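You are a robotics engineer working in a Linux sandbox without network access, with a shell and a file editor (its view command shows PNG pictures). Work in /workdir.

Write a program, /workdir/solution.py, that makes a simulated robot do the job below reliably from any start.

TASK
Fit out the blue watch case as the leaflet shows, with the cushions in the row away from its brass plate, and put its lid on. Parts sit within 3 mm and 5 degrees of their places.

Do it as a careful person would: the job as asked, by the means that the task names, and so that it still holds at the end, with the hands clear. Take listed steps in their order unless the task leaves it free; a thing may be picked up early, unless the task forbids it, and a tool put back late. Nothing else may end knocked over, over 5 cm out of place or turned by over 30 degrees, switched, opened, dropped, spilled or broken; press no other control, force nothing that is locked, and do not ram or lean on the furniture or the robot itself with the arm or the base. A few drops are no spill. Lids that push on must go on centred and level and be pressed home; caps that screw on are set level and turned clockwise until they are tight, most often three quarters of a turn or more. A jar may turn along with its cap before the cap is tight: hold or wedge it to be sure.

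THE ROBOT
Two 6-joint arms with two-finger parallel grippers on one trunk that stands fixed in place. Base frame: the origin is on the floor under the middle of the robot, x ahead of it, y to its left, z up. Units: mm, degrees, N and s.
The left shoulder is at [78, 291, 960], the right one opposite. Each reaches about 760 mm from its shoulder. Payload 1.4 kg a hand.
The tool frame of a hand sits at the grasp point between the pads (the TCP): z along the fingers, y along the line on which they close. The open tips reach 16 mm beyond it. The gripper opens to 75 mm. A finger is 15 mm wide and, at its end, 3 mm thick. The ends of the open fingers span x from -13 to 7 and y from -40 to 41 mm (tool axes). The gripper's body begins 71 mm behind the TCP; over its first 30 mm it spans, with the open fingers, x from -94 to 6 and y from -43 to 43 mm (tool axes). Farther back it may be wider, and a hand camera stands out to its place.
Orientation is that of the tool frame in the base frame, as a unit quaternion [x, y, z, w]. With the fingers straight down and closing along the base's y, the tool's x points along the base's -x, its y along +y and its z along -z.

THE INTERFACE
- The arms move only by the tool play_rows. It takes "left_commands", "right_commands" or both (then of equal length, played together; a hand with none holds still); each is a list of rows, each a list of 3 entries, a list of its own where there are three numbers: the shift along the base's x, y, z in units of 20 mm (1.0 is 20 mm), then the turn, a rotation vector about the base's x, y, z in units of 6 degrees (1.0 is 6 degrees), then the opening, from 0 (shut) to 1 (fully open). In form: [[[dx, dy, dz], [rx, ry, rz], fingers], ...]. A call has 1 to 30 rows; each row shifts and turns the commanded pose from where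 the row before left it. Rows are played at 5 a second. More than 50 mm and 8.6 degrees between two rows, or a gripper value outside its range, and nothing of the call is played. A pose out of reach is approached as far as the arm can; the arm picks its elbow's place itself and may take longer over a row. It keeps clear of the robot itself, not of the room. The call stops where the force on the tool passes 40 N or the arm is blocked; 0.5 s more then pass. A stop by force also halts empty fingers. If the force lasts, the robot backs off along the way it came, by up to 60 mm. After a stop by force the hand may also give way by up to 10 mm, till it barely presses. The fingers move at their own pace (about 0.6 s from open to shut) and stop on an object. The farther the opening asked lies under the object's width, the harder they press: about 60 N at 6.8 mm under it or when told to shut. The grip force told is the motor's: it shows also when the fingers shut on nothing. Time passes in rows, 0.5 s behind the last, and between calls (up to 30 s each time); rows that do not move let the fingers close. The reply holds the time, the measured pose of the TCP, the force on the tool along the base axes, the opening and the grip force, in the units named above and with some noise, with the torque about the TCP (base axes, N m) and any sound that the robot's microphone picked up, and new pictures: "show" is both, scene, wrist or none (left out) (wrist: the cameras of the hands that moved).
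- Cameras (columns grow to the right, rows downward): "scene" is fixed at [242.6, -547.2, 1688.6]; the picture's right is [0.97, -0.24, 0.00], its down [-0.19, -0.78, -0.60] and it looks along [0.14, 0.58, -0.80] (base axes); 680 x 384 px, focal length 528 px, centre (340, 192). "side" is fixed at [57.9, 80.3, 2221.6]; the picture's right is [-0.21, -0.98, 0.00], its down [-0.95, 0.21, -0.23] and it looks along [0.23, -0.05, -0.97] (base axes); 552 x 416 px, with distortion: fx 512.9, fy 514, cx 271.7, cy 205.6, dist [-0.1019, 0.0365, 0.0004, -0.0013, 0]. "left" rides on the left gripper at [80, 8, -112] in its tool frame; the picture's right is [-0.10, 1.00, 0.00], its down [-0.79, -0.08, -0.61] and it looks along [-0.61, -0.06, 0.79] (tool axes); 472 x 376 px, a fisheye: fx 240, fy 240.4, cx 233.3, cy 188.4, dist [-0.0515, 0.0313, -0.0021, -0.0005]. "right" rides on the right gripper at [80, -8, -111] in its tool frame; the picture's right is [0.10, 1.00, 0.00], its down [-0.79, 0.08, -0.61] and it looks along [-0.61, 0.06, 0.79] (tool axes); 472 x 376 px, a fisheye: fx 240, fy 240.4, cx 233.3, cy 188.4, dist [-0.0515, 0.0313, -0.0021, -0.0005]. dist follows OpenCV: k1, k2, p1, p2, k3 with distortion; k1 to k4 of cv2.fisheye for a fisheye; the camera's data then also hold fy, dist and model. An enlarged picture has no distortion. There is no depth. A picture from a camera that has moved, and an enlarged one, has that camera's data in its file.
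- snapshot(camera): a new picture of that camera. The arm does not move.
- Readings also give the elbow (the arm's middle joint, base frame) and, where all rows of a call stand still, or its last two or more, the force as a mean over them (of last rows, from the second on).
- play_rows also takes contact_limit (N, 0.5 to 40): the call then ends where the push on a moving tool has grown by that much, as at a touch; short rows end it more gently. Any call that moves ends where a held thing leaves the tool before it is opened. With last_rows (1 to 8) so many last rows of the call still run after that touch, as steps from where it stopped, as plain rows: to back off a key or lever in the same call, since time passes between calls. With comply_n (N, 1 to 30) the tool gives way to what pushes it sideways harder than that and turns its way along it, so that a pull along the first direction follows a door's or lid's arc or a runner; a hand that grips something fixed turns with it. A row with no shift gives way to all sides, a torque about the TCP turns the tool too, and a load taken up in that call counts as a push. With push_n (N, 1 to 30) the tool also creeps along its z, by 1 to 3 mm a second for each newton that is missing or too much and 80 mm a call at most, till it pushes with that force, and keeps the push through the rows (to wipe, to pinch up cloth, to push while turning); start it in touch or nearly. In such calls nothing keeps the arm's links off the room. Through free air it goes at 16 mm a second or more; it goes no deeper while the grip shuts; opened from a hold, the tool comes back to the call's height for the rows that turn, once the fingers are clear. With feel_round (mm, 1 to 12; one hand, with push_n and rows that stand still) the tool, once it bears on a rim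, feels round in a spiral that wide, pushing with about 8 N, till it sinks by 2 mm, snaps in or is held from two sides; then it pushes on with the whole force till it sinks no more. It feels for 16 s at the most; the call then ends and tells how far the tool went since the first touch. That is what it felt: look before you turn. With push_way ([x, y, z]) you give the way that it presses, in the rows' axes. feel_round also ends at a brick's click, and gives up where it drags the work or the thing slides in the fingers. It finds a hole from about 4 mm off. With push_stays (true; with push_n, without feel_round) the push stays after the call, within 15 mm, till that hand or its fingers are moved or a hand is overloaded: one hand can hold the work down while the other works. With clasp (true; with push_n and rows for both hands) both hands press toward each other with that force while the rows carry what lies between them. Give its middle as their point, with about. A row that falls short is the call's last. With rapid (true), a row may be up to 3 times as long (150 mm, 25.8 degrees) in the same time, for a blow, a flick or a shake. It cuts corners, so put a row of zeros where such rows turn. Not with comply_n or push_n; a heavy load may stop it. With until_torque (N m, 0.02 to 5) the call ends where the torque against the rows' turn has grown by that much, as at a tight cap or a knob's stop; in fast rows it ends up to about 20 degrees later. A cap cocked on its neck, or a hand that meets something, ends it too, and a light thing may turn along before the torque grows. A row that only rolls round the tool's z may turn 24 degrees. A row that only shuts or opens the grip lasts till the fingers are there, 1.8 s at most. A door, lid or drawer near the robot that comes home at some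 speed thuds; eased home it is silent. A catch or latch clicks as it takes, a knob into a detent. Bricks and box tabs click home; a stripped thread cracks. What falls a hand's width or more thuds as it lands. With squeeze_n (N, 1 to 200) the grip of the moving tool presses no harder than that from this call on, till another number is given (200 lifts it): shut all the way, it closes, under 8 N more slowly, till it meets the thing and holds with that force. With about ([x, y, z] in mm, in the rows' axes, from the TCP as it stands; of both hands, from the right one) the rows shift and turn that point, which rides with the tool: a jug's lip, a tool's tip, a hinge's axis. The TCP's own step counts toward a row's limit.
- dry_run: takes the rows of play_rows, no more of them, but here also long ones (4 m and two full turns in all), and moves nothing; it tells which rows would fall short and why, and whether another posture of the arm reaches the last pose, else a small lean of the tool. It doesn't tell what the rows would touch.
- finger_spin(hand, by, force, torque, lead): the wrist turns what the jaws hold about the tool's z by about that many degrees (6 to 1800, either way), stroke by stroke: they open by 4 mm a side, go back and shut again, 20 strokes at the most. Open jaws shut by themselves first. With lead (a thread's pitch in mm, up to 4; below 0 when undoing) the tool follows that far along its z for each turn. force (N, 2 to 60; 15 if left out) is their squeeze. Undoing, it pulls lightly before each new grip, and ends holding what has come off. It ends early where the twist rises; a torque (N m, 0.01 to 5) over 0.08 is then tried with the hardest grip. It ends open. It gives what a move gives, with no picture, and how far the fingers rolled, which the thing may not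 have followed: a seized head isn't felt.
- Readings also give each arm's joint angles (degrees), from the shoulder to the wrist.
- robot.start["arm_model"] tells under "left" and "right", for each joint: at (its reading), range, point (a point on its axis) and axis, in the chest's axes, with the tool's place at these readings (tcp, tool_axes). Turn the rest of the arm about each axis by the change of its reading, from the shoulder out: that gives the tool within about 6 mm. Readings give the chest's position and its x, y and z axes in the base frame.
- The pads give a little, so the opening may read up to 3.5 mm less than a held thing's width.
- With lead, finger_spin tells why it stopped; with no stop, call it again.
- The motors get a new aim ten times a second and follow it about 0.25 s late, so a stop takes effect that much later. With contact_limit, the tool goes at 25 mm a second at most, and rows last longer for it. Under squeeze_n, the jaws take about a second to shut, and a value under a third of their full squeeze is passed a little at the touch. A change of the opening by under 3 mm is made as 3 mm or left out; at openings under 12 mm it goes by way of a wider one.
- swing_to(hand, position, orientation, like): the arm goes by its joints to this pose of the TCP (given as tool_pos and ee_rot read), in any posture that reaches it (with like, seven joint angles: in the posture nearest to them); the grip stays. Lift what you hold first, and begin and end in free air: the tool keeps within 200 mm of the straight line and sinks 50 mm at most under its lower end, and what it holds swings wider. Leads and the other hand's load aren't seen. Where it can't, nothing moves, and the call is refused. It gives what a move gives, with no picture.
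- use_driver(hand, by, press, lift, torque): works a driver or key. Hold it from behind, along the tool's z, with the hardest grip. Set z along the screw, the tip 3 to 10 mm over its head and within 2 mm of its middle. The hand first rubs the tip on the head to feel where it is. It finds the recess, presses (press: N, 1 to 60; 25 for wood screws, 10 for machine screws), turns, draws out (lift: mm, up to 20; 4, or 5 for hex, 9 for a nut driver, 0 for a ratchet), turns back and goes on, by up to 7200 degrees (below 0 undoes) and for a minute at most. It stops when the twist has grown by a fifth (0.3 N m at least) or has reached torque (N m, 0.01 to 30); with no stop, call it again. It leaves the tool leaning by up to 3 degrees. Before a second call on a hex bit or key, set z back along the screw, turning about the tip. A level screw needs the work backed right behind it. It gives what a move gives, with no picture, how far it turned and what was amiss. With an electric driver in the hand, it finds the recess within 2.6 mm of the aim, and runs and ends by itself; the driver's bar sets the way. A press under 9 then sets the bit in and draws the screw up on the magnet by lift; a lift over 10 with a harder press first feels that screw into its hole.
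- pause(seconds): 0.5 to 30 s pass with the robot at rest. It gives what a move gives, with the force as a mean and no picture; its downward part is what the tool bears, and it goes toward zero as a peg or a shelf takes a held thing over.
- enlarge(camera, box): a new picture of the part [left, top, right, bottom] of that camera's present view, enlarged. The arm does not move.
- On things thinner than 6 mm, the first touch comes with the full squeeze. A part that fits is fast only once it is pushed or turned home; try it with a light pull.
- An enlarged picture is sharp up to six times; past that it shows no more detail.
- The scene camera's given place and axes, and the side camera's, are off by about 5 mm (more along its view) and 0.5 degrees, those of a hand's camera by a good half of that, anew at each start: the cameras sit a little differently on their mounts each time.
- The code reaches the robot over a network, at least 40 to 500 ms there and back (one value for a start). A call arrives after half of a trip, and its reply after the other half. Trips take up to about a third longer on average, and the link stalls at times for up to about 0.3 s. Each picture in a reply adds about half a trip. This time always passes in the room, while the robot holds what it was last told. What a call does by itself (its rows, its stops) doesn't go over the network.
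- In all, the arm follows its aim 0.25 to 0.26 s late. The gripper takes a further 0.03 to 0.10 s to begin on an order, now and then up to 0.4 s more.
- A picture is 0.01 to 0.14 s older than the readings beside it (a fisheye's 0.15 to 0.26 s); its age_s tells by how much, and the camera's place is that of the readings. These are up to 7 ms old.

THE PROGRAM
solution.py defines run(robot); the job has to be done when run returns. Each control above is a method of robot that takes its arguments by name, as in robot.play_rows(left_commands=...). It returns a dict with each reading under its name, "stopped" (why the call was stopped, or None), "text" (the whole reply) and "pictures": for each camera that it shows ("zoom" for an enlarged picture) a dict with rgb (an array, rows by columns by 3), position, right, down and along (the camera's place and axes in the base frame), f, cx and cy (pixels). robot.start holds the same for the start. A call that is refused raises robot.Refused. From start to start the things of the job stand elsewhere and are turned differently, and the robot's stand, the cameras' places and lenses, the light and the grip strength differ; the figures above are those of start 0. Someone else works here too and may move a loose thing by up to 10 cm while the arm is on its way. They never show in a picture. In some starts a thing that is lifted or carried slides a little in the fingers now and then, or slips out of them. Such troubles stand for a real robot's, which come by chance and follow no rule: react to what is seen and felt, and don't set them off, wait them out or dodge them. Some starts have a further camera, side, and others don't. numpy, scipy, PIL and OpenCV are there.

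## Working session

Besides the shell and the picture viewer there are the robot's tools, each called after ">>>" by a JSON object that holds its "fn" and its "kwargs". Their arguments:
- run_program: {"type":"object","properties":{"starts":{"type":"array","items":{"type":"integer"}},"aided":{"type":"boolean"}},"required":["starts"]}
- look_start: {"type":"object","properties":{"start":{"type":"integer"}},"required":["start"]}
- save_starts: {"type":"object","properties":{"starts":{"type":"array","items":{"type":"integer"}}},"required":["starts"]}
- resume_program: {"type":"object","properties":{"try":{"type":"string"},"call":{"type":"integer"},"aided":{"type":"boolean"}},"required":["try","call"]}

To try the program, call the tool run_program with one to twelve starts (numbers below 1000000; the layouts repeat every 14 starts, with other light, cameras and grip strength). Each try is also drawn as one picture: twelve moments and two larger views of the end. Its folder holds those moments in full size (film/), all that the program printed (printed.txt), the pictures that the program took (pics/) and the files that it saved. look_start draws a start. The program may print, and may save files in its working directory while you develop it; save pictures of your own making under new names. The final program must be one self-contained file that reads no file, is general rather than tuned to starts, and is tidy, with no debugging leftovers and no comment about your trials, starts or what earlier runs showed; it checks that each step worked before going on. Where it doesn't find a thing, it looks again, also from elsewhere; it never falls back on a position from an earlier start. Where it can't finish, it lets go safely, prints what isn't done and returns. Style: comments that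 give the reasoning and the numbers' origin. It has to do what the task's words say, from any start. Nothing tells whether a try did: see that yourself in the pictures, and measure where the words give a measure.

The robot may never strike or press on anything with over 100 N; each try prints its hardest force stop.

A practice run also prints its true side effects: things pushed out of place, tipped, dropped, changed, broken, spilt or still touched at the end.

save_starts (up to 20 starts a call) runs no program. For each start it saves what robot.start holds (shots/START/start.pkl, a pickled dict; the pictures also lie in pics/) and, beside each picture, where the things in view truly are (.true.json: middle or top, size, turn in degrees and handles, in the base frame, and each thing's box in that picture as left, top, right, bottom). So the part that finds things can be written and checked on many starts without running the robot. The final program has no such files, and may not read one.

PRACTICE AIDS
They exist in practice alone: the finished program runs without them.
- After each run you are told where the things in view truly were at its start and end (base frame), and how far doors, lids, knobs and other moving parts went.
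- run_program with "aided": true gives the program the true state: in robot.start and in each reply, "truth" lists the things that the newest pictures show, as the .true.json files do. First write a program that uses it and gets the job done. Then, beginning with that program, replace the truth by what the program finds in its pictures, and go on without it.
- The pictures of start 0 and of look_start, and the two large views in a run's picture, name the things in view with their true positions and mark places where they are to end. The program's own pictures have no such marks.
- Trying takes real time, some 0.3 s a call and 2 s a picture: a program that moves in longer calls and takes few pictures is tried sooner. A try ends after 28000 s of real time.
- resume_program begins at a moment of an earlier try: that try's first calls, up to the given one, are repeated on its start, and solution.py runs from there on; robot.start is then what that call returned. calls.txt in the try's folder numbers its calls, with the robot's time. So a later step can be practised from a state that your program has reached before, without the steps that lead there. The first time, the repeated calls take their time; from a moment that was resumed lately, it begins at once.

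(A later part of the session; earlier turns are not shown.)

```bash
cd /workdir/src; cat kin.py vis.py world.py
```

```text
from geo import *
# ------------------------------------------------------------------------------------------------
# The arm's geometry, as robot.start["arm_model"] gives it for both arms
# ------------------------------------------------------------------------------------------------

PIVOT = {'left': np.array([60.0, 300.0, 960.0]), 'right': np.array([60.0, -300.0, 960.0])}
SHOULDER, UPPER_ARM, FOREARM, KNUCKLE = 20.0, 264.0, 252.25, 74.0
WRIST = np.array([-44.0, 0.0, -166.3])      # where the last two axes cross, in the tool's axes


def hand_axes(heading, lean):
    """Fingers down and leaning forward, toward heading, about the line on which they close."""
    return rot([0, 0, heading]) @ rot([0, -lean, 0]) @ np.diag([-1.0, 1.0, -1.0])


def posture(side, T):
    """For tool poses: a point on each joint's axis, the axes, and the reach that is left (mm)."""
    wrist, z = apply(T, WRIST), T[..., :3, 2]
    out = unit((wrist - PIVOT[side]) * [1, 1, 0])
    across = np.cross(UP, out)
    link = unit(z - across * dot(z, across)[..., None])
    knuckle, shoulder = wrist - KNUCKLE * link, PIVOT[side] + SHOULDER * out
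    span = knuckle - shoulder
    bend = np.arccos(np.clip((dot(span, span) - UPPER_ARM ** 2 - FOREARM ** 2) / (2 * UPPER_ARM * FOREARM), -1, 1))
    lift = (np.arctan2(dot(span, out), span[..., 2])
            - np.arctan2(FOREARM * np.sin(bend), UPPER_ARM + FOREARM * np.cos(bend)))
    elbow = shoulder + UPPER_ARM * (np.sin(lift)[..., None] * out + np.cos(lift)[..., None] * UP)
    swivel = np.cross(across, link)
    elbow_angle = np.degrees(bend) + 13.8       # the forearm is cranked by this much
    pitch = wrap(np.degrees(np.arctan2(dot(link, out), link[..., 2]) - lift) - elbow_angle)
    roll = np.degrees(np.arctan2(dot(np.cross(swivel, T[..., :3, 0]), z), dot(swivel, T[..., :3, 0])))
    # A degree to a joint's end counts like 3 mm to the stretched arm.
    spare = np.min([UPPER_ARM + FOREARM - norm(span), 3 * (88 - abs(pitch)), 3 * (118 - abs(roll)),
                    3 * (165 - elbow_angle)], 0)
    return (PIVOT[side], shoulder, elbow, knuckle, wrist, wrist), (UP, across, across, across, swivel, z), spare
from shapes import *
# ------------------------------------------------------------------------------------------------
# Seeing: the edges of the shapes are matched to colour steps in a hand camera's picture
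# ------------------------------------------------------------------------------------------------

# Colours are compared as logarithms, so that exposure and colour cast drop out of a step. The
# features are brightness and two hues; hue counts for more, as shadows change brightness.
TO_FEATURES = np.array([[1 / 3, 1 / 3, 1 / 3], [1.2, 0, -1.2], [-1.0, 2.0, -1.0]], np.float32).T
LIT = 0.3       # faces whose normal points up by more than this count as level
DARK = 12.0     # added before the logarithm, or the grain would swamp the hue of dark pixels


def features(rgb):
    return np.log(np.asarray(rgb, np.float32) + DARK) @ TO_FEATURES


def expected_colour(paint, normals):
    """The light comes from above: upright faces are less than half as bright as level ones."""
    shade = np.where(normals[:, 2] > LIT, 1.0, 0.46)
    return features(np.array(list(COLOURS.values()))[paint] * shade[:, None])


def sample(image, uv):
    uv = np.asarray(uv, np.float32)
    return cv2.remap(image, uv[..., 0], uv[..., 1], cv2.INTER_LINEAR, borderMode=cv2.BORDER_REPLICATE)


def camera_pose(data):
    axes = np.array([data['right'], data['down'], data['along']]).T
    return pose(data['position'], Rotation.from_matrix(axes).as_matrix())


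class Picture:
    """A fisheye picture, and the hand whose camera took it."""

    def __init__(self, data, hand):
        self.hand = hand
        self.rgb = np.asarray(data['rgb'], np.float32)
        self.size = np.array(self.rgb.shape[1::-1])
        self.focal = np.array([data['f'], data['fy']])
        self.middle = np.array([data['cx'], data['cy']]) - 0.5      # counted from the first pixel's middle
        self.lens = np.r_[data['dist'][::-1], 1]

    @property
    def camera(self):
        return self.hand.T @ self.hand.mount

    def pixels(self, points):
        """Where points of the base frame show, and whether they are in the picture at all."""
        local = apply(inv(self.camera), points)
        off = norm(local[..., :2]) + 1e-9
        angle = np.arctan2(off, local[..., 2])
        uv = self.middle + self.focal * local[..., :2] * (angle * np.polyval(self.lens, angle ** 2) / off)[..., None]
        in_circle = angle < 1.0     # the lens's image circle ends at about 60 degrees
        return uv, in_circle & (uv > 3).all(-1) & (uv < self.size - 4).all(-1)

    def rays(self, uv):
        xy = (uv - self.middle) / self.focal
        angle = radius = norm(xy) + 1e-9
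        for _ in range(6):
            angle = radius / np.polyval(self.lens, angle ** 2)
        return np.c_[xy * (np.sin(angle) / radius)[:, None], np.cos(angle)] @ self.camera[:3, :3].T


def cast(eye, rays, bodies):
    """What each ray meets first: how far off, which body (-1 for none), its paint and its normal."""
    depth = (TABLE_Z + MAT - 0.01 - eye[2]) / np.minimum(rays[:, 2], -1e-3)
    owner, paint, normal = np.full(len(rays), -1), np.zeros(len(rays), int), np.tile(UP, (len(rays), 1))
    for index, body in enumerate(bodies):
        T = body.T
        origin, ways = apply(inv(T), eye), rays @ T[:3, :3]
        for solid in body.shape.solids:
            to = solid.centre - origin
            tangent = to @ to - solid.radius ** 2
            near = np.flatnonzero(ways @ to > (np.sqrt(tangent) if tangent > 0 else -np.inf))
            if not len(near):
                continue
            rate = ways[near] @ solid.planes[:, :3].T
            t = -(solid.planes[:, :3] @ origin + solid.planes[:, 3]) / np.where(abs(rate) < 1e-9, 1e-9, rate)
            entries = np.where(rate <= -1e-9, t, -np.inf)
            enter, leave = entries.max(1), np.where(rate > -1e-9, t, np.inf).min(1)
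            hit = (enter < leave) & (enter > 0) & (enter < depth[near])
            found = near[hit]
            depth[found], owner[found], paint[found] = enter[hit], index, solid.paint
            normal[found] = solid.planes[entries[hit].argmax(1), :3] @ T[:3, :3].T
    return depth, owner, paint, normal


def edge_points(picture, body):
    """Points on those edges of a body that could show, with their directions and how crisp they are."""
    edges, T = body.shape.edges, body.T
    eye = apply(inv(T), picture.camera[:3, 3])
    facing = np.einsum('ekj,ej->ek', edges[:, 2:], eye - edges[:, 0]) > 0
    outline = facing[:, 0] != facing[:, 1]
    crease = dot(edges[:, 2], edges[:, 3]) < 0.75
    lit = edges[:, 2:] @ T[2, :3] > LIT         # on a rounded face the light fades about here
    chosen = outline | facing.all(1) & (crease | (lit[:, 0] != lit[:, 1]))
    a, b = edges[chosen, 0], edges[chosen, 1]
    length = np.arccos(np.clip(dot(unit(a - eye), unit(b - eye)), -1, 1)) * picture.focal[0]
    ends = np.cumsum(length)
    at = np.arange(1.0, ends[-1], np.clip(ends[-1] / 80, 2.5, 5))       # every few pixels
    which = np.searchsorted(ends, at)
    X = b[which] + ((ends[which] - at) / length[which])[:, None] * (a - b)[which]
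    return apply(T, X), unit(b - a)[which] @ T[:3, :3].T, np.where(outline | crease, 1, 0.3)[chosen][which]


class Lines:
    """Short search lines across the visible edges of the matched bodies."""

    def __init__(self, picture, bodies, matched):
        self.picture = picture
        parts = [edge_points(picture, body) for body in matched]
        owner = np.repeat([bodies.index(body) for body in matched], [len(part[0]) for part in parts])
        X, way, crisp = map(np.concatenate, zip(*parts))
        X[:, 2] = np.where(abs(X[:, 2] - TABLE_Z) < MAT, TABLE_Z + MAT, X[:, 2])
        uv, inside = picture.pixels(X)
        owner, X, way, crisp, uv = (each[inside] for each in (owner, X, way, crisp, uv))
        slope = np.stack([picture.pixels(X + 0.05 * axis)[0] - uv for axis in np.eye(3)], 2) / 0.05
        along = unit(np.einsum('nij,nj->ni', slope, way))
        across = along[:, ::-1] * [1, -1]

        # Five rays for each point: is it hidden, what lies on its two sides, is another edge close by?
        eye, offsets = picture.camera[:3, 3], np.array([-2.4, -0.4, 0, 0.4, 2.4])
        spots = uv[:, None] + offsets[:, None] * across[:, None]
        depth, met, paint, normal = cast(eye, picture.rays(spots.reshape(-1, 2)), bodies)
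        depth, met = depth.reshape(-1, 5), met.reshape(-1, 5)
        colour = expected_colour(paint, normal).reshape(-1, 5, 3)
        own = norm(colour[:, 3] - colour[:, 1])
        other = norm(colour[:, 0] - colour[:, 1]) + norm(colour[:, 4] - colour[:, 3])
        keep = ((depth[:, 2] > norm(X - eye) - 0.4) & (met[:, [1, 3]] == owner[:, None]).any(1)
                & (own > 0.12) & (norm(colour[:, 4] - colour[:, 0]) > 0.12))
        self.owner, self.X, self.uv = owner[keep], X[keep], uv[keep]
        self.along, self.across = along[keep], across[keep]
        self.colour, self.bare = colour[keep][:, [0, 4]], met[keep][:, [0, 4]] < 0
        self.gradient = np.einsum('ni,nij->nj', across, slope)[keep]
        self.clean = (crisp * np.minimum(own / 0.5, 1) / (1 + (2.0 * other / (own + 0.1)) ** 2))[keep]

    def jacobian(self, T):
        """Pixels across each edge for a twist of its points about the origin of T."""
        return np.c_[self.gradient, np.cross(self.X - T[:3, 3], self.gradient) * np.pi / 180]

    def scan(self, reach):
        """Score each pixel along the lines: does the colour step there as it should at that edge?"""
        self.reach = int(reach) + 2
        steps = np.arange(-self.reach - 3, self.reach + 4.0)
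        spots = self.uv[:, None] + steps[:, None] * self.across[:, None]
        rgb = np.mean([sample(self.picture.rgb, spots + k * self.along[:, None]) for k in (-1.6, -0.8, 0, 0.8, 1.6)], 0)
        step = gaussian_filter1d(features(rgb), 1.0, axis=1, order=1)[:, 3:-3] * 3.3
        size = norm(step)
        self.score = np.zeros(size.shape)
        for ground in ('mat', 'wood', 'paper'):     # what no shape covers is one of these
            sides = np.where(self.bare[..., None], features(COLOURS[ground]), self.colour)
            wanted = sides[:, 1] - sides[:, 0]
            along = np.maximum(dot(step, unit(wanted)[:, None]), 0)
            full = np.clip(0.45 * norm(wanted), 0.12, 0.4)[:, None]
            self.score = np.maximum(self.score, along / (size + 0.02) * np.minimum(along / full, 1))
        # A step's place is taken from the plain pixel values, in which the blur is symmetric.
        # Where only the hue should step, shadows would mislead, so the hue alone counts.
        wanted = self.colour[:, 1] - self.colour[:, 0]
        hue = dot(gaussian_filter1d(features(rgb)[..., 1:], 1.0, axis=1, order=1), wanted[:, None, 1:])
        by_hue = (abs(wanted[:, :1]) < 0.2) & (norm(wanted[:, 1:])[:, None] > 0.25)
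        plain = np.where(by_hue, abs(hue) * 100, norm(gaussian_filter1d(rgb, 0.8, axis=1, order=1)))
        left, mid, right = plain[:, 2:-4], plain[:, 3:-3], plain[:, 4:-2]
        self.peak = (mid > left) & (mid >= right)
        self.place = steps[3:-3] + np.clip(0.5 * (left - right) / np.minimum(left - 2 * mid + right, -1e-6), -0.5, 0.5)

    def nearest(self, shift, spread):
        """For each line the best step near the given shift: its place and its score."""
        worth = self.peak * self.score * np.exp(-0.5 * ((self.place - shift[:, None]) / spread) ** 2)
        best, rows = worth.argmax(1), np.arange(len(worth))
        return self.place[rows, best], self.score[rows, best] * (worth[rows, best] > 0.02)

    def search(self, J, rng):
        """The unknowns (of unit spread) that put most edges on steps, by sampling ever more narrowly."""
        some = rng.permutation(len(J))[:300]
        score, J = self.score[some], J[some]
        mean = best = np.zeros(J.shape[1])
        cover, starts = np.eye(J.shape[1]) * 1.5, np.arange(len(J)) * score.shape[1]
        for _ in range(6):
            width = np.sqrt(np.mean(dot(J @ cover, J)))
            soft = gaussian_filter1d(score, np.clip(0.2 * width, 0.6, 3.0), axis=1, mode='constant')
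            soft[:, [0, -1]] = 0
            soft /= max(np.percentile(soft.max(1), 80), 1e-3)
            trial = np.vstack([best, rng.multivariate_normal(mean, cover, 200 * J.shape[1])])
            index = np.clip(np.rint(trial @ J.T).astype(int) + self.reach, 0, score.shape[1] - 1)
            merit = soft.ravel()[index + starts].mean(1) - 0.004 * dot(trial, trial)
            elite = trial[np.argsort(-merit)[:25]]
            best, mean = elite[0], elite[:12].mean(0)
            cover = 1.3 * np.cov(elite.T) + 0.03 * cover
        return best
from vis import *
from kin import *
# ------------------------------------------------------------------------------------------------
# The world: one Kalman filter holds where every thing is and how each hand's readings err
# ------------------------------------------------------------------------------------------------


class Node:
    """Something with a pose on its parent. Its unknowns are a twist along the parent's axes."""

    def __init__(self, kind, local=None, parent=None, unknowns=6):
        self.kind, self.shape = kind, SHAPES.get(kind)
        self.local, self.parent = local, parent
        self.unknowns, self.slot = unknowns, slice(0, 0)

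    @property
    def T(self):
        return self.local if self.parent is None else self.parent.T @ self.local

    def line(self):
        """Itself and everything that it rides on."""
        return [self] + (self.parent.line() if self.parent else [])

    def basis(self):
        """The twist along the base's axes that each unknown causes."""
        return np.kron(np.eye(2), self.parent.T[:3, :3]) if self.parent else np.eye(6)

    def correct(self, change):
        self.local = nudged(self.local, change)


class Hand(Node):
    """Where a hand truly is: its reading plus an error that is learnt from its camera's pictures."""

    # Spreads of the error's parts, from the robot's description: a rest that changes from posture to
    # posture, the six joints' zeros, sag in four joints, the camera's mount, the arm's foot.
    REST = np.array([1.2] * 3 + [0.4] * 3)
    SPREADS = np.r_[REST, 0.5, 1, 1, 2, 2, 2, 1, 1, 2, 2, [3] * 3, [1] * 3, [3] * 3]

    def __init__(self, side, read, camera):
        super().__init__(side, read, unknowns=len(self.SPREADS))
        self.mount, self.error = inv(read) @ camera, np.zeros(self.unknowns)
        self.jaws = Node('jaws', np.eye(4), self)
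        self.fingers = [Node(kind, np.eye(4), self.jaws, 0) for kind in ('finger -', 'finger +')]
        self.palm = Node('palm', np.eye(4), self.jaws, 0)
        self.set_reading(read)

    def effects(self, read):
        """For readings: the twist of the tool that each unknown causes."""
        points, axes = (np.stack(np.broadcast_arrays(*each), -2) for each in posture(self.kind, read)[:2])
        joints = np.concatenate([np.cross(axes, read[..., None, :3, 3] - points) * np.pi / 180, axes], -1)
        load = dot(np.cross(apply(read, np.array([[-44, 0, -110]])) - points, -UP), axes) / 300     # the hand's weight
        mount = np.swapaxes(np.kron(np.eye(2), read[..., :3, :3]), -1, -2)
        shifts = np.broadcast_to(np.eye(6), mount.shape)
        parts = [shifts, joints, (joints * load[..., None])[..., 1:5, :], mount, shifts[..., :3, :]]
        return np.swapaxes(np.concatenate(parts, -2), -1, -2)

    def set_reading(self, read):
        self.read, self.effect = read, self.effects(read)
        self.correct(0)

    def set_gap(self, gap):
        self.gap = gap
        for finger, side in zip(self.fingers, both(1)):
            finger.local = pose([0, side * gap / 2, 0])

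    def basis(self):
        return self.effect

    def correct(self, change):
        self.error = self.error + change
        self.local = nudged(self.read, self.effect @ self.error)

    def reading_for(self, jaws, rounds=3):
        """What the arm has to read for its jaws to be at those poses."""
        read = wanted = jaws @ inv(self.jaws.local)
        for _ in range(rounds):
            read = nudged(wanted, -self.effects(read) @ self.error)
        return read

    def spare(self, jaws):
        """The reach that is left at those poses of the jaws. Only near cases are worked out exactly."""
        spare = posture(self.kind, jaws)[2]
        near = (spare > -20) & (spare < 60)
        if near.any():
            spare[near] = posture(self.kind, self.reading_for(jaws[near], 1))[2]
        return spare


class World:
    def __init__(self, hands, things):
        self.hands, self.things = hands, things
        self.nodes = hands + [hand.jaws for hand in hands] + things
        ends = np.cumsum([node.unknowns for node in self.nodes])
        for node, end in zip(self.nodes, ends):
            node.slot = slice(end - node.unknowns, end)
        self.cover = np.eye(ends[-1]) * 1e-4
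        for hand in hands:
            self.loosen(hand, Hand.SPREADS)
            self.loosen(hand.jaws, [3] * 3 + [0.3] * 3)     # the camera sits this far off its given place
        self.rng = np.random.default_rng(0)

    def known(self):
        return [thing for thing in self.things if all(node.local is not None for node in thing.line())]

    def family(self, node):
        """The node and the things that ride on it."""
        return [thing for thing in self.known() if node in thing.line()]

    def bodies(self, hand):
        return self.known() + hand.fingers + [hand.palm]

    def loosen(self, node, spreads):
        self.cover[node.slot, node.slot] += np.diag(np.square(spreads))

    def set(self, thing, T, parent, spreads):
        """Put a thing at a pose, on a new parent, and forget what was known of it."""
        thing.parent, thing.local = parent, T if parent is None else inv(parent.T) @ T
        self.cover[thing.slot] = self.cover[:, thing.slot] = 0
        self.loosen(thing, np.maximum(spreads, 0.01))

    def tie(self, thing, picture):
        """A thing that was placed by a picture shares that hand's error, sliding on the table along its ray."""
        hand, at = picture.hand, thing.T[:3, 3]
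        ray, effect = at - picture.camera[:3, 3], hand.basis()
        shift = effect[:3] + np.cross(effect[3:].T, at - hand.T[:3, 3]).T * np.pi / 180
        twist = np.vstack([shift - np.outer(ray / ray[2], shift[2]), np.outer(UP, effect[5])])
        link = np.eye(len(self.cover))
        link[thing.slot, hand.slot] = twist
        self.cover = link @ self.cover @ link.T

    def moved(self, hand, read):
        """A new reading. The rest of the hand's error is a new one after some 150 mm of travel."""
        way = twist_to(hand.read, read)
        kept = np.exp(-(norm(way[:3]) + 3 * norm(way[3:])) / 150)
        rest = slice(hand.slot.start, hand.slot.start + 6)
        self.cover[rest] *= kept
        self.cover[:, rest] *= kept
        self.cover[rest, rest] += np.diag((1 - kept ** 2) * Hand.REST ** 2)
        hand.error = hand.error * np.r_[[kept] * 6, np.ones(hand.unknowns - 6)]
        hand.set_reading(read)

    def save(self):
        return self.cover.copy(), [dict(vars(node)) for node in self.nodes]

    def restore(self, saved):
        self.cover = saved[0].copy()
        for node, state in zip(self.nodes, saved[1]):
            vars(node).update(state)

    def jacobian(self, lines, bodies):
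        """Pixels across each line for every unknown: what carries the body, less what carries the camera."""
        J = np.zeros((len(lines.X), len(self.cover)))
        for node in self.nodes:
            sign = np.array([node in body.line() for body in bodies])[lines.owner] - 1.0 * (node is lines.picture.hand)
            if sign.any():
                J[:, node.slot] = sign[:, None] * lines.jacobian(node.T) @ node.basis()
        return J

    def fit(self, picture, matched):
        """Bring the edges of these bodies onto the picture; the filter shares out the corrections."""
        bodies, root = self.bodies(picture.hand), np.linalg.cholesky(self.cover)
        total, information, narrowing = np.zeros(len(root)), np.eye(len(root)), 1.0
        for stage in range(4):
            lines = Lines(picture, bodies, matched)
            if len(lines.X) < 8:
                break
            J = self.jacobian(lines, bodies) @ root
            width = narrowing * np.percentile(norm(J), 80)
            if stage < 2 and width > 1.0:
                # Too unsure to take the nearest steps: search the six ways in which it is most unsure.
                lines.scan(min(3 * width, 50))
                ways = np.linalg.svd(J, full_matrices=False)[2][:6].T * narrowing
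                step = ways @ lines.search(J @ ways, self.rng)
                narrowing = 0.25
            else:
                lines.scan(4)
                step, information = self.refine(lines, bodies, J, -total)
                narrowing = 0.0
            total += step
            for node in self.nodes:
                if node.local is not None:
                    node.correct((root @ step)[node.slot])
            if narrowing == 0 and abs(J @ step).max() < 0.7:
                break
        self.cover = root @ np.linalg.solve(information, root.T)

    @staticmethod
    def refine(lines, bodies, J, prior):
        """Robust least squares. A body that mostly misses its steps is not there, and gets no say."""
        step = np.zeros(len(prior))
        trust = np.array([0.2 if body.unknowns == 0 else 1.0 for body in bodies])   # the fingers' shape is rough
        for spread in (2.0, 1.5, 1.2, 1.2):
            place, score = lines.nearest(J @ step, spread)
            weight = score * lines.clean / (1 + ((place - J @ step) / (0.5 * spread)) ** 2)
            held, offered = (np.bincount(lines.owner, w, len(bodies)) for w in (weight, lines.clean))
            # Errors along one body's edges are alike, so more than 80 points tell no more.
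            say = trust * np.clip(held / (offered + 1e-9) / 0.3, 0, 1) ** 2 / (1 + held / 80)
            weight *= say[lines.owner] / 0.5 ** 2       # a step is placed to half a pixel
            information = J.T @ (J * weight[:, None]) + np.eye(len(prior))
            step = np.linalg.solve(information, J.T @ (weight * place) + prior)
        return step, information

    def match(self, picture, matched):
        """The share of these bodies' visible edge points that lie on fitting steps, and their number."""
        lines = Lines(picture, self.bodies(picture.hand), matched)
        if len(lines.X) < 8:
            return 0.0, 0.0
        lines.scan(2)
        place, score = lines.nearest(np.zeros(len(lines.X)), 1.2)
        return np.average((score > 0.25) & (abs(place) < 1.2), weights=lines.clean), lines.clean.sum()
```

```bash
cd /workdir/src; cat find.py plan.py
```

```text
from world import *
# ------------------------------------------------------------------------------------------------
# Finding a thing whose place is unknown: colour proposes places, the edges decide
# ------------------------------------------------------------------------------------------------

CELL = 3.0      # mm, of the plan view
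PLAN = np.stack(np.meshgrid(np.arange(150, 960, CELL), np.arange(-560, 720, CELL), indexing='ij'), 2)
SYMMETRY = {'pad': 90, 'coffer': 90, 'holder': 360}     # the others look alike after half a turn
FOUND = 0.65    # share of fitting edges; a right pose gives about 0.8, a wrong one under 0.5


def on_plan(picture, image, height):
    """An image laid out on the level plane at that height above the table."""
    uv, inside = picture.pixels(np.dstack([PLAN, np.full(PLAN.shape[:2], TABLE_Z + height)]))
    return sample(image, uv), inside


class Colours:
    """A picture's colours, balanced on the cutting mat, and which of its pixels show the hand."""

    def __init__(self, picture):
        self.picture, hand = picture, picture.hand
        uv = np.stack(np.meshgrid(*map(np.arange, picture.size // 2)), 2) * 2.0
        owner = cast(picture.camera[:3, 3], picture.rays(uv.reshape(-1, 2)), hand.fingers + [hand.palm])[1]
        self.free = cv2.resize((owner < 0).reshape(uv.shape[:2]).astype(np.float32), tuple(picture.size))
        smooth = cv2.GaussianBlur(picture.rgb, (0, 0), 0.7)
        seen, inside = on_plan(picture, np.dstack([smooth, self.free]), 0)
        table = seen[inside & (seen[..., 3] > 0.5) & (PLAN[..., 0] > 280) & (PLAN[..., 0] < 700), :3]
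        mat = np.array(COLOURS['mat'], float)
        for _ in range(8):      # the commonest colour near the mat's
            weight = np.exp(-0.5 * norm((features(table) - features(mat)) / [0.25, 0.12, 0.06]) ** 2)
            mat = (weight @ table + mat) / (weight.sum() + 1)
        self.features = features(smooth * (COLOURS['mat'] / mat))
        ground = sum(np.exp(-0.5 * norm((self.features - features(COLOURS[paint])) / spread) ** 2)
                     for paint, spread in (('mat', [0.3, 0.06, 0.04]), ('wood', [0.3, 0.12, 0.08])))
        seen, inside = on_plan(picture, np.dstack([ground, self.free]), 0)
        self.ground = (inside & (seen > [0.4, 0.5]).all(2)).astype(np.float32)

    def likeness(self, paint, seen=None):
        """From 0 to 1: could the pixels show that paint, in shade or light, in glare or blurred with the mat?"""
        seen = self.features if seen is None else seen
        top = np.array(COLOURS[PAINTS[paint]], float)
        misses = [norm((seen - look) / np.r_[0.25, [0.07 + 0.2 * norm(look[1:])] * 2])
                  for look in features([0.46 * top, 0.7 * top, top, top + 50, 0.6 * top + 35])]
        return np.exp(-0.5 * np.min(misses, 0) ** 2).astype(np.float32)

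    def shown(self, family):
        """The share of these things that lies in the picture and is not behind the hand."""
        spread = np.array(corners(*[(0.1, 0.3, 0.5, 0.7, 0.9)] * 3))
        points = [apply(thing.T, thing.shape.low + spread * (thing.shape.high - thing.shape.low)) for thing in family]
        uv, inside = self.picture.pixels(np.array(points))
        return np.mean(sample(self.free, uv) * inside)

    def agreement(self, world, family):
        """How well the pixels that these things should cover have their colours."""
        picture, bodies = self.picture, world.bodies(self.picture.hand)
        uv = picture.pixels(np.vstack([apply(thing.T, thing.shape.points) for thing in family]))[0]
        uv = world.rng.uniform(*np.clip([uv.min(0), uv.max(0)], 0, picture.size - 1), (500, 2))
        _, owner, paint, _ = cast(picture.camera[:3, 3], picture.rays(uv), bodies)
        own = np.isin(owner, [bodies.index(thing) for thing in family])
        seen = sample(self.features, uv[None])[0]
        return sum(self.likeness(p, seen[own & (paint == p)]).sum() for p in set(paint[own])) / (own.sum() + 1)


def proposals(colours, family, turns):
    """Likely places (x, y, yaw) of a family that now stands at the origin, by its colours from above."""
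    points = np.vstack([apply(thing.T, thing.shape.points) for thing in family])
    half = int(norm(points[:, :2]).max() / CELL) + 6
    grid = np.stack(np.meshgrid(*[np.arange(-3 * half - 1, 3 * half + 2) * CELL / 3] * 2, indexing='ij'), 2)
    eye = UP * 20000
    spots = np.dstack([grid, np.full(grid.shape[:2], TABLE_Z + 20)]).reshape(-1, 3)
    paints = cast(eye, unit(spots - eye), family)[2].reshape(grid.shape[:2])
    window = maximum_filter(paints > 0, 29)
    contrast, filled = np.zeros((2, len(turns)) + PLAN.shape[:2], np.float32)

    def matched(plan, kernel, yaw):
        turned = cv2.warpAffine(kernel, cv2.getRotationMatrix2D((3 * half + 1,) * 2, yaw, 1), kernel.shape)
        coarse = cv2.resize(turned, (2 * half + 1,) * 2, interpolation=cv2.INTER_AREA) * 9
        return cv2.filter2D(plan, -1, coarse, borderType=cv2.BORDER_CONSTANT)

    for paint in np.unique(paints[paints > 0]):
        # A painted solid is seen with its sides, so it is looked for somewhat under its top.
        highest = max((apply(thing.T, solid.points)[:, 2] for thing in family for solid in thing.shape.solids
                       if solid.paint == paint), key=np.max)
        plan, inside = on_plan(colours.picture, np.dstack([colours.likeness(paint), colours.free]),
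                               0.7 * highest.max() + 0.3 * highest.min() - TABLE_Z)
        plan = np.where(inside & (plan[..., 1] > 0.5), plan[..., 0], 0.2)     # what is hidden may be either
        painted = paints == paint
        around = window & ~maximum_filter(painted, 9)
        for k, yaw in enumerate(turns):
            filled[k] += matched(plan, painted / np.count_nonzero(paints), yaw)
            if PAINTS[paint] != 'grey':     # which is too like the mat to stand out
                contrast[k] += matched(plan, painted / painted.sum() - around / around.sum(), yaw)
    score = contrast * filled ** 2
    best = score.max(0) * (cv2.blur(colours.ground, (2 * half + 15,) * 2) > 0.15)      # on the table only
    peaks = np.argwhere((best == maximum_filter(best, 11)) & (best > max(0.02, 0.15 * best.max())))
    return [(*PLAN[i, j], turns[score[:, i, j].argmax()]) for i, j in sorted(peaks, key=lambda at: -best[tuple(at)])]


def level(shift, turn):
    """Spreads for a thing that rests on something level."""
    return np.array([shift, shift, 0.1, 0.1, 0.1, turn])


def find(world, colours, thing):
    """Look for a thing all over the picture, and enter it if it is there."""
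    picture, period = colours.picture, SYMMETRY.get(thing.kind, 180)
    before = world.save()
    taken = [other.T[:2, 3] for other in world.known() if other.kind == thing.kind]
    thing.parent, thing.local = None, pose(UP * TABLE_Z)
    family = world.family(thing)
    small = thing.shape.high[:2].max() < 40
    places = [place for place in proposals(colours, family, range(0, period, 10))
              if all(norm(place[:2] - other) > 20 for other in taken)]
    best, state = FOUND, before
    for x, y, yaw in places[:8]:
        # The colours tell little about a small thing's turn, or which way round the holder stands.
        for turn in range(0, period, 45 if small else 180):
            world.restore(before)
            world.set(thing, pose([x, y, TABLE_Z], yaw=yaw + turn), None, level(5, 12) if small else level(7, 4))
            world.tie(thing, picture)
            if colours.shown(family) < 0.7:
                continue
            world.fit(picture, family)
            share, count = world.match(picture, family)
            if DEBUG: print('    ', thing.kind, round(x), round(y), yaw + turn, round(share, 2), round(count), round(colours.agreement(world, family), 2), np.round(thing.T[:2, 3]))
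            if share > best and count > (15 if small else 50) and colours.agreement(world, family) > 0.5:
                best, state = share, world.save()
        if state is not before:
            break
    world.restore(state)
    return state is not before
DEBUG = False
from find import *
# ------------------------------------------------------------------------------------------------
# Planning: which hand takes a thing how, and where it puts it
# ------------------------------------------------------------------------------------------------

# The leaflet's steps, in the case's axes: the brass plate is on the side of -y.
CELLS = (-90, -30, 30, 90)
SEATS = ([('long divider', pose([0, 0, FLOOR]))]
         + [('short divider', pose([x, 0, FLOOR], yaw=90)) for x in (-PITCH, 0, PITCH)]
         + [('cushion', pose([x, 30, FLOOR])) for x in CELLS]
         + [('roll', pose([CELLS[0] + x, -30, FLOOR])) for x in (-18.6, 18.6, 0)]
         + [('pad', pose([CELLS[1], -30, FLOOR])), ('coffer', pose([CELLS[3], -30, FLOOR])),
            ('lid', pose([0, 0, SHELL]))])

ALONG_X, ALONG_Y = (0, 180), (90, 270)      # headings; the jaws close across them
# Where the fingertips go on each kind: x, y, z, the headings, the width between the pads, a cost.
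HOLDS = {
    'long divider': [(x, 0, 15.5, ALONG_X, 4, abs(x) / 60) for x in (-90, -70, -25, 0, 25, 70, 90)],
    'short divider': [(x, 0, 15.5, ALONG_X, 4, abs(x) / 60) for x in (-40, -25, 25, 40)],
    'cushion': [(0, 0, 26, ALONG_Y, 44, 0), (0, 0, 26, ALONG_X, 54.5, 0.5)],
    'roll': [(0, 0, 25, ALONG_Y, 17.5, 0), (0, 0, 25, ALONG_X, 55, 0.5)],
    'pad': [(0, 0, 26, ALONG_X + ALONG_Y, 55, 0)],
    'coffer': [(0, 0, 17, ALONG_X + ALONG_Y, 55, 0)],
    'lid': [(x, 0, 42, ALONG_X, 16, abs(x) / 10) for x in (-10, 0, 10)],
    'case': [(x, y, 20, ALONG_X, 8.5, abs(x) / 90) for x in CELLS for y in both(62.2)]
            + [(x, y, 20, ALONG_Y, 8.5, 1) for x in both(122.2) for y in both(30)],
}
LEANS = (-10, 0, 10, 20, 28, 35, 42, 48, 54)
TIP = 16.0          # from the TCP to the fingertips
PLAY = 8.0          # the jaws open this much wider than a thing, on each side
HOVER = 45.0        # a hand looks from this far above where it grips or lets go

# The leaflet leans back behind the case; this is the room that it may take, in the case's first axes.
LEAFLET = Shape(Solid(prism([(95, 0), (300, 0), (300, 250), (220, 250)], both(170)) @ rot([0, 0, -90]), 'paper'))


class Grips:
    """All ways to hold a kind: the jaws' poses in its axes, their widths and costs."""

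    def __init__(self, kind):
        rows = [(pose([x, y, z], hand_axes(heading, lean)) @ pose([0, 0, -TIP]), width,
                 cost + ((lean - 12) / 22) ** 2)       # a little lean shows both the thing and its place best
                for x, y, z, headings, width, cost in HOLDS[kind] for heading in headings for lean in LEANS]
        self.local, self.width, self.cost = map(np.array, zip(*rows))


GRIPS = {kind: Grips(kind) for kind in HOLDS}


def opening(width):
    return min(width + 2 * PLAY, 75.0)


def hand_points(gap):
    """Points on the hand in the tool's axes. Those on its body and camera lie 6 mm outside them."""
    stations = np.vstack([np.linspace(*FINGER[:2], 9), np.linspace(*FINGER[1:], 7)[1:]])
    fingers = [(x, side * (gap / 2 + y), z) for z, x0, x1, y0, y1 in stations
               for x in (x0, x1) for y in (y0, y1) for side in both(1)]
    body = corners((-100, -60, -20, 16), (-62, -31, 0, 31, 62), (-58, -105))
    camera = corners((62, 80, 98), (-26, -9, 9, 26), (-94, -112, -130))
    return np.array(fingers + body + camera)


def outline(shape):
    """Points every 10 mm round a shape's footprint, a little above its foot."""
    low, high = shape.low, shape.high
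    xs, ys = (np.linspace(low[k], high[k], int((high[k] - low[k]) / 10) + 2) for k in (0, 1))
    return np.array(corners(xs, ys[[0, -1]], (8, 20)) + corners(xs[[0, -1]], ys, (8, 20)))


def clearance(points, obstacles, enough=12.0):
    """The least distance of each set of points from the obstacles, as far as it is under enough."""
    flat = points.reshape(-1, 3)
    least = np.full(len(flat), enough)
    for shape, T in obstacles:
        local = apply(inv(T), flat)
        near = np.flatnonzero(((local > shape.low - enough) & (local < shape.high + enough)).all(1))
        for solid in shape.solids if len(near) else ():
            distance = (local[near] @ solid.planes[:, :3].T + solid.planes[:, 3]).max(1)
            least[near] = np.minimum(least[near], distance)
    return least.reshape(points.shape[:-1]).min(-1)


def reach_cost(hand, jaws, rise=HOVER):
    """Nothing with 35 mm to spare. A nearly stretched arm swings, and has no room for corrections."""
    spare = np.minimum(hand.spare(jaws), hand.spare(raised(jaws, rise)))
    return np.where(spare > 3, (np.maximum(35 - spare, 0) / 12) ** 2, np.inf)


def alike(kind):
    """The turns after which a kind looks the same."""
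    return [pose(yaw=yaw) for yaw in range(0, 360, SYMMETRY.get(kind, 180))]


class Move:
    """One carry: a hand holds a thing by a grip, and takes it to a goal (in the case's axes for a seat)."""

    def __init__(self, cost, hand, thing, grip, goal, seat=None):
        grips = GRIPS[thing.kind]
        self.cost, self.hand, self.thing, self.goal, self.seat = cost, hand, thing, goal, seat
        self.local, self.width = grips.local[grip], grips.width[grip]


class Planner:
    def __init__(self, world, case):
        self.world, self.case = world, case
        self.leaflet = (LEAFLET, case.T)
        # The table is known to be there wherever things stood at first, and between them.
        feet = np.vstack([apply(thing.T, outline(thing.shape))[:, :2] for thing in world.known()])
        self.table, self.bounds = ConvexHull(feet).equations, (feet.min(0), feet.max(0))

    def obstacles(self, without=()):
        return [(thing.shape, thing.T) for thing in self.world.known() if thing not in without] + [self.leaflet]

    def on_table(self, points, over=0.0):
        return (points[..., :2] @ self.table[:, :2].T + self.table[:, 2]).max((-1, -2)) < over

    @staticmethod
    def room(jaws, gaps, obstacles):
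        """The hand's clearance from the table and the obstacles, at each pose and opening."""
        least = np.zeros(len(jaws))
        for gap in set(gaps):
            points = apply(jaws[gaps == gap], hand_points(gap))
            least[gaps == gap] = np.minimum(clearance(points, obstacles), points[..., 2].min(1) - TABLE_Z)
        return least

    def table_cost(self, hand, kind, T, obstacles, usable=True):
        """For each grip, the cost of taking or leaving a thing that rests at T."""
        grips = GRIPS[kind]
        jaws = T[..., None, :, :] @ grips.local
        cost = np.where(usable, reach_cost(hand, jaws), np.inf)
        open_to = np.broadcast_to([opening(width) for width in grips.width], cost.shape)
        maybe = np.isfinite(cost)
        room = self.room(jaws[maybe], open_to[maybe], obstacles)
        cost[maybe] += np.where(room > 2, np.maximum(6 - room, 0), np.inf)
        return cost

    def drop(self, thing, goal, local, width):
        """How far above a seat the hand must let go, for its fingers to stay off the walls and the other parts."""
        heights = np.arange(0.0, 30)
        jaws = (self.case.T @ pose(np.outer(heights, UP)) @ goal)[:, None] @ local
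        gaps = np.broadcast_to(width + (12 if 'divider' in thing.kind else 3), jaws.shape[:2])
        room = self.room(jaws.reshape(-1, 4, 4), gaps.ravel(), self.obstacles([thing])).reshape(gaps.shape)
        return np.where(room[-1] > 0.5, ((room <= 0.5) * (heights + 1)[:, None]).max(0), np.inf)

    @staticmethod
    def seating_grips(kind):
        """Small parts go in held across the case's x: a cushion has play that way, and is centred by the jaws."""
        grips = GRIPS[kind]
        return abs(grips.local[:, 0, 1]) > 0.5 if kind in ('cushion', 'roll') else np.full(len(grips.cost), True)

    def seat_cost(self, hand, thing, goal):
        grips = GRIPS[thing.kind]
        cost = np.where(self.seating_grips(thing.kind), reach_cost(hand, self.case.T @ goal @ grips.local, 60), np.inf)
        maybe = np.isfinite(cost)
        if maybe.any():
            drop = self.drop(thing, goal, grips.local[maybe], grips.width[maybe])
            cost[maybe] += np.where(drop < 22, drop / 8, np.inf)
        return cost + grips.cost

    def to_seat(self, things, seat):
        """The best first move that brings one of these things to a seat, directly or by way of a free spot."""
        kind, place = SEATS[seat]
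        grips, hands, moves = GRIPS[kind], self.world.hands, []
        goals = [place @ turn for turn in alike(kind)]
        seating = {(hand, thing): np.array([self.seat_cost(hand, thing, goal) for goal in goals])
                   for hand in hands for thing in things[:1]}
        seating = {hand: cost for (hand, _), cost in seating.items()}
        taking = {(hand, thing): self.table_cost(hand, kind, thing.T, self.obstacles())
                  for hand in hands for thing in things}
        for (hand, thing), cost in taking.items():
            total = seating[hand] + cost
            goal, grip = np.unravel_index(total.argmin(), total.shape)
            moves.append(Move(total.min(), hand, thing, grip, goals[goal], seat))
        best = min(moves, key=lambda move: move.cost)
        least = min(cost.min() for cost in seating.values())
        if 'divider' not in kind and best.cost > least + 3:     # a divider can't stand on its own
            thing = min(things, key=lambda thing: min((taking[hand, thing] + grips.cost).min() for hand in hands))
            spots = self.free_spots(thing)
            obstacles = self.obstacles([thing])
            onward = np.min([(self.table_cost(hand, kind, spots, obstacles, seating[hand].min(0) < least + 3)
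                              + seating[hand].min(0)).min(1) for hand in hands], 0)
            spots, onward = spots[np.argsort(onward)[:60]], np.sort(onward)[:60]
            for hand in hands:
                first = taking[hand, thing] + grips.cost
                if np.isfinite(first).any() and len(spots):
                    total = (self.table_cost(hand, kind, spots, obstacles, first < first.min() + 4) + first) / 2
                    total += (onward + norm(spots[:, :3, 3] - thing.T[:3, 3]) / 400)[:, None] + 2
                    spot, grip = np.unravel_index(total.argmin(), total.shape)
                    moves.append(Move(total.min(), hand, thing, grip, spots[spot]))
        return min(moves, key=lambda move: move.cost)

    def free_spots(self, thing):
        rng = self.world.rng
        places = np.c_[rng.uniform(*self.bounds, (4000, 2)), np.full(4000, TABLE_Z)]
        spots = pose(places, yaw=rng.uniform(0, 360, 4000))
        points = apply(spots, outline(thing.shape))
        spots, points = spots[self.on_table(points)], points[self.on_table(points)]
        return spots[clearance(points, self.obstacles([thing]), 20) >= 15][:400]

    def case_cost(self, poses, seats):
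        """How awkward the remaining seats are to reach, for each pose of the case."""
        total = np.zeros(len(poses))
        for seat in seats:
            kind, place = SEATS[seat]
            grips, costs = GRIPS[kind], []
            loose = [thing for thing in self.world.known() if thing.kind == kind and thing.parent is not self.case]
            for hand in self.world.hands:
                cost = np.where(self.seating_grips(kind), grips.cost, np.inf)
                if 'divider' in kind:       # these go in as they were taken from the holder
                    cost += self.table_cost(hand, kind, loose[0].T, self.obstacles())
                usable = np.flatnonzero(cost < 6)
                for turn in alike(kind) if 'divider' in kind else alike(kind)[:1]:
                    jaws = (poses @ place @ turn)[:, None] @ grips.local[usable]
                    costs.append((reach_cost(hand, jaws, 60) + cost[usable]).min(1, initial=np.inf))
            total += np.minimum(np.min(costs, 0), 60 if seat == seats[0] else 15)
        return total

    def shift_case(self, seats):
        """The best slide of the case for the remaining seats; its cost is what it gains, with a minus sign."""
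        case, rng = self.case, self.world.rng
        others, rim = self.obstacles(self.world.family(case)), outline(case.shape)
        twists = rng.normal(size=(3000, 6)) * [1, 1, 0, 0, 0, 0.3] * rng.choice([15, 40, 90], (3000, 1))
        keep_off = min(clearance(apply(case.T, rim), others), 8)
        for share in (1, 0.75, 0.5, 0.25):
            points = apply(nudged(case.T, share * twists), rim)
            twists = twists[self.on_table(points, 10) & (clearance(points, others) >= (8 if share == 1 else keep_off - 1))]
        twists = np.vstack([np.zeros(6), twists[:200]])
        poses = nudged(case.T, twists)
        cost = self.case_cost(poses, seats) + (norm(twists[:, :3]) + 3 * abs(twists[:, 5])) / 40
        moves = []
        for index in np.argsort(cost)[:10]:
            for hand in self.world.hands:
                total = (self.table_cost(hand, 'case', case.T, self.obstacles())
                         + self.table_cost(hand, 'case', poses[index], others) + GRIPS['case'].cost)
                moves.append(Move(cost[index] - cost[0] + total.min() / 3, hand, case, total.argmin(), poses[index]))
        return min(moves, key=lambda move: move.cost)
```

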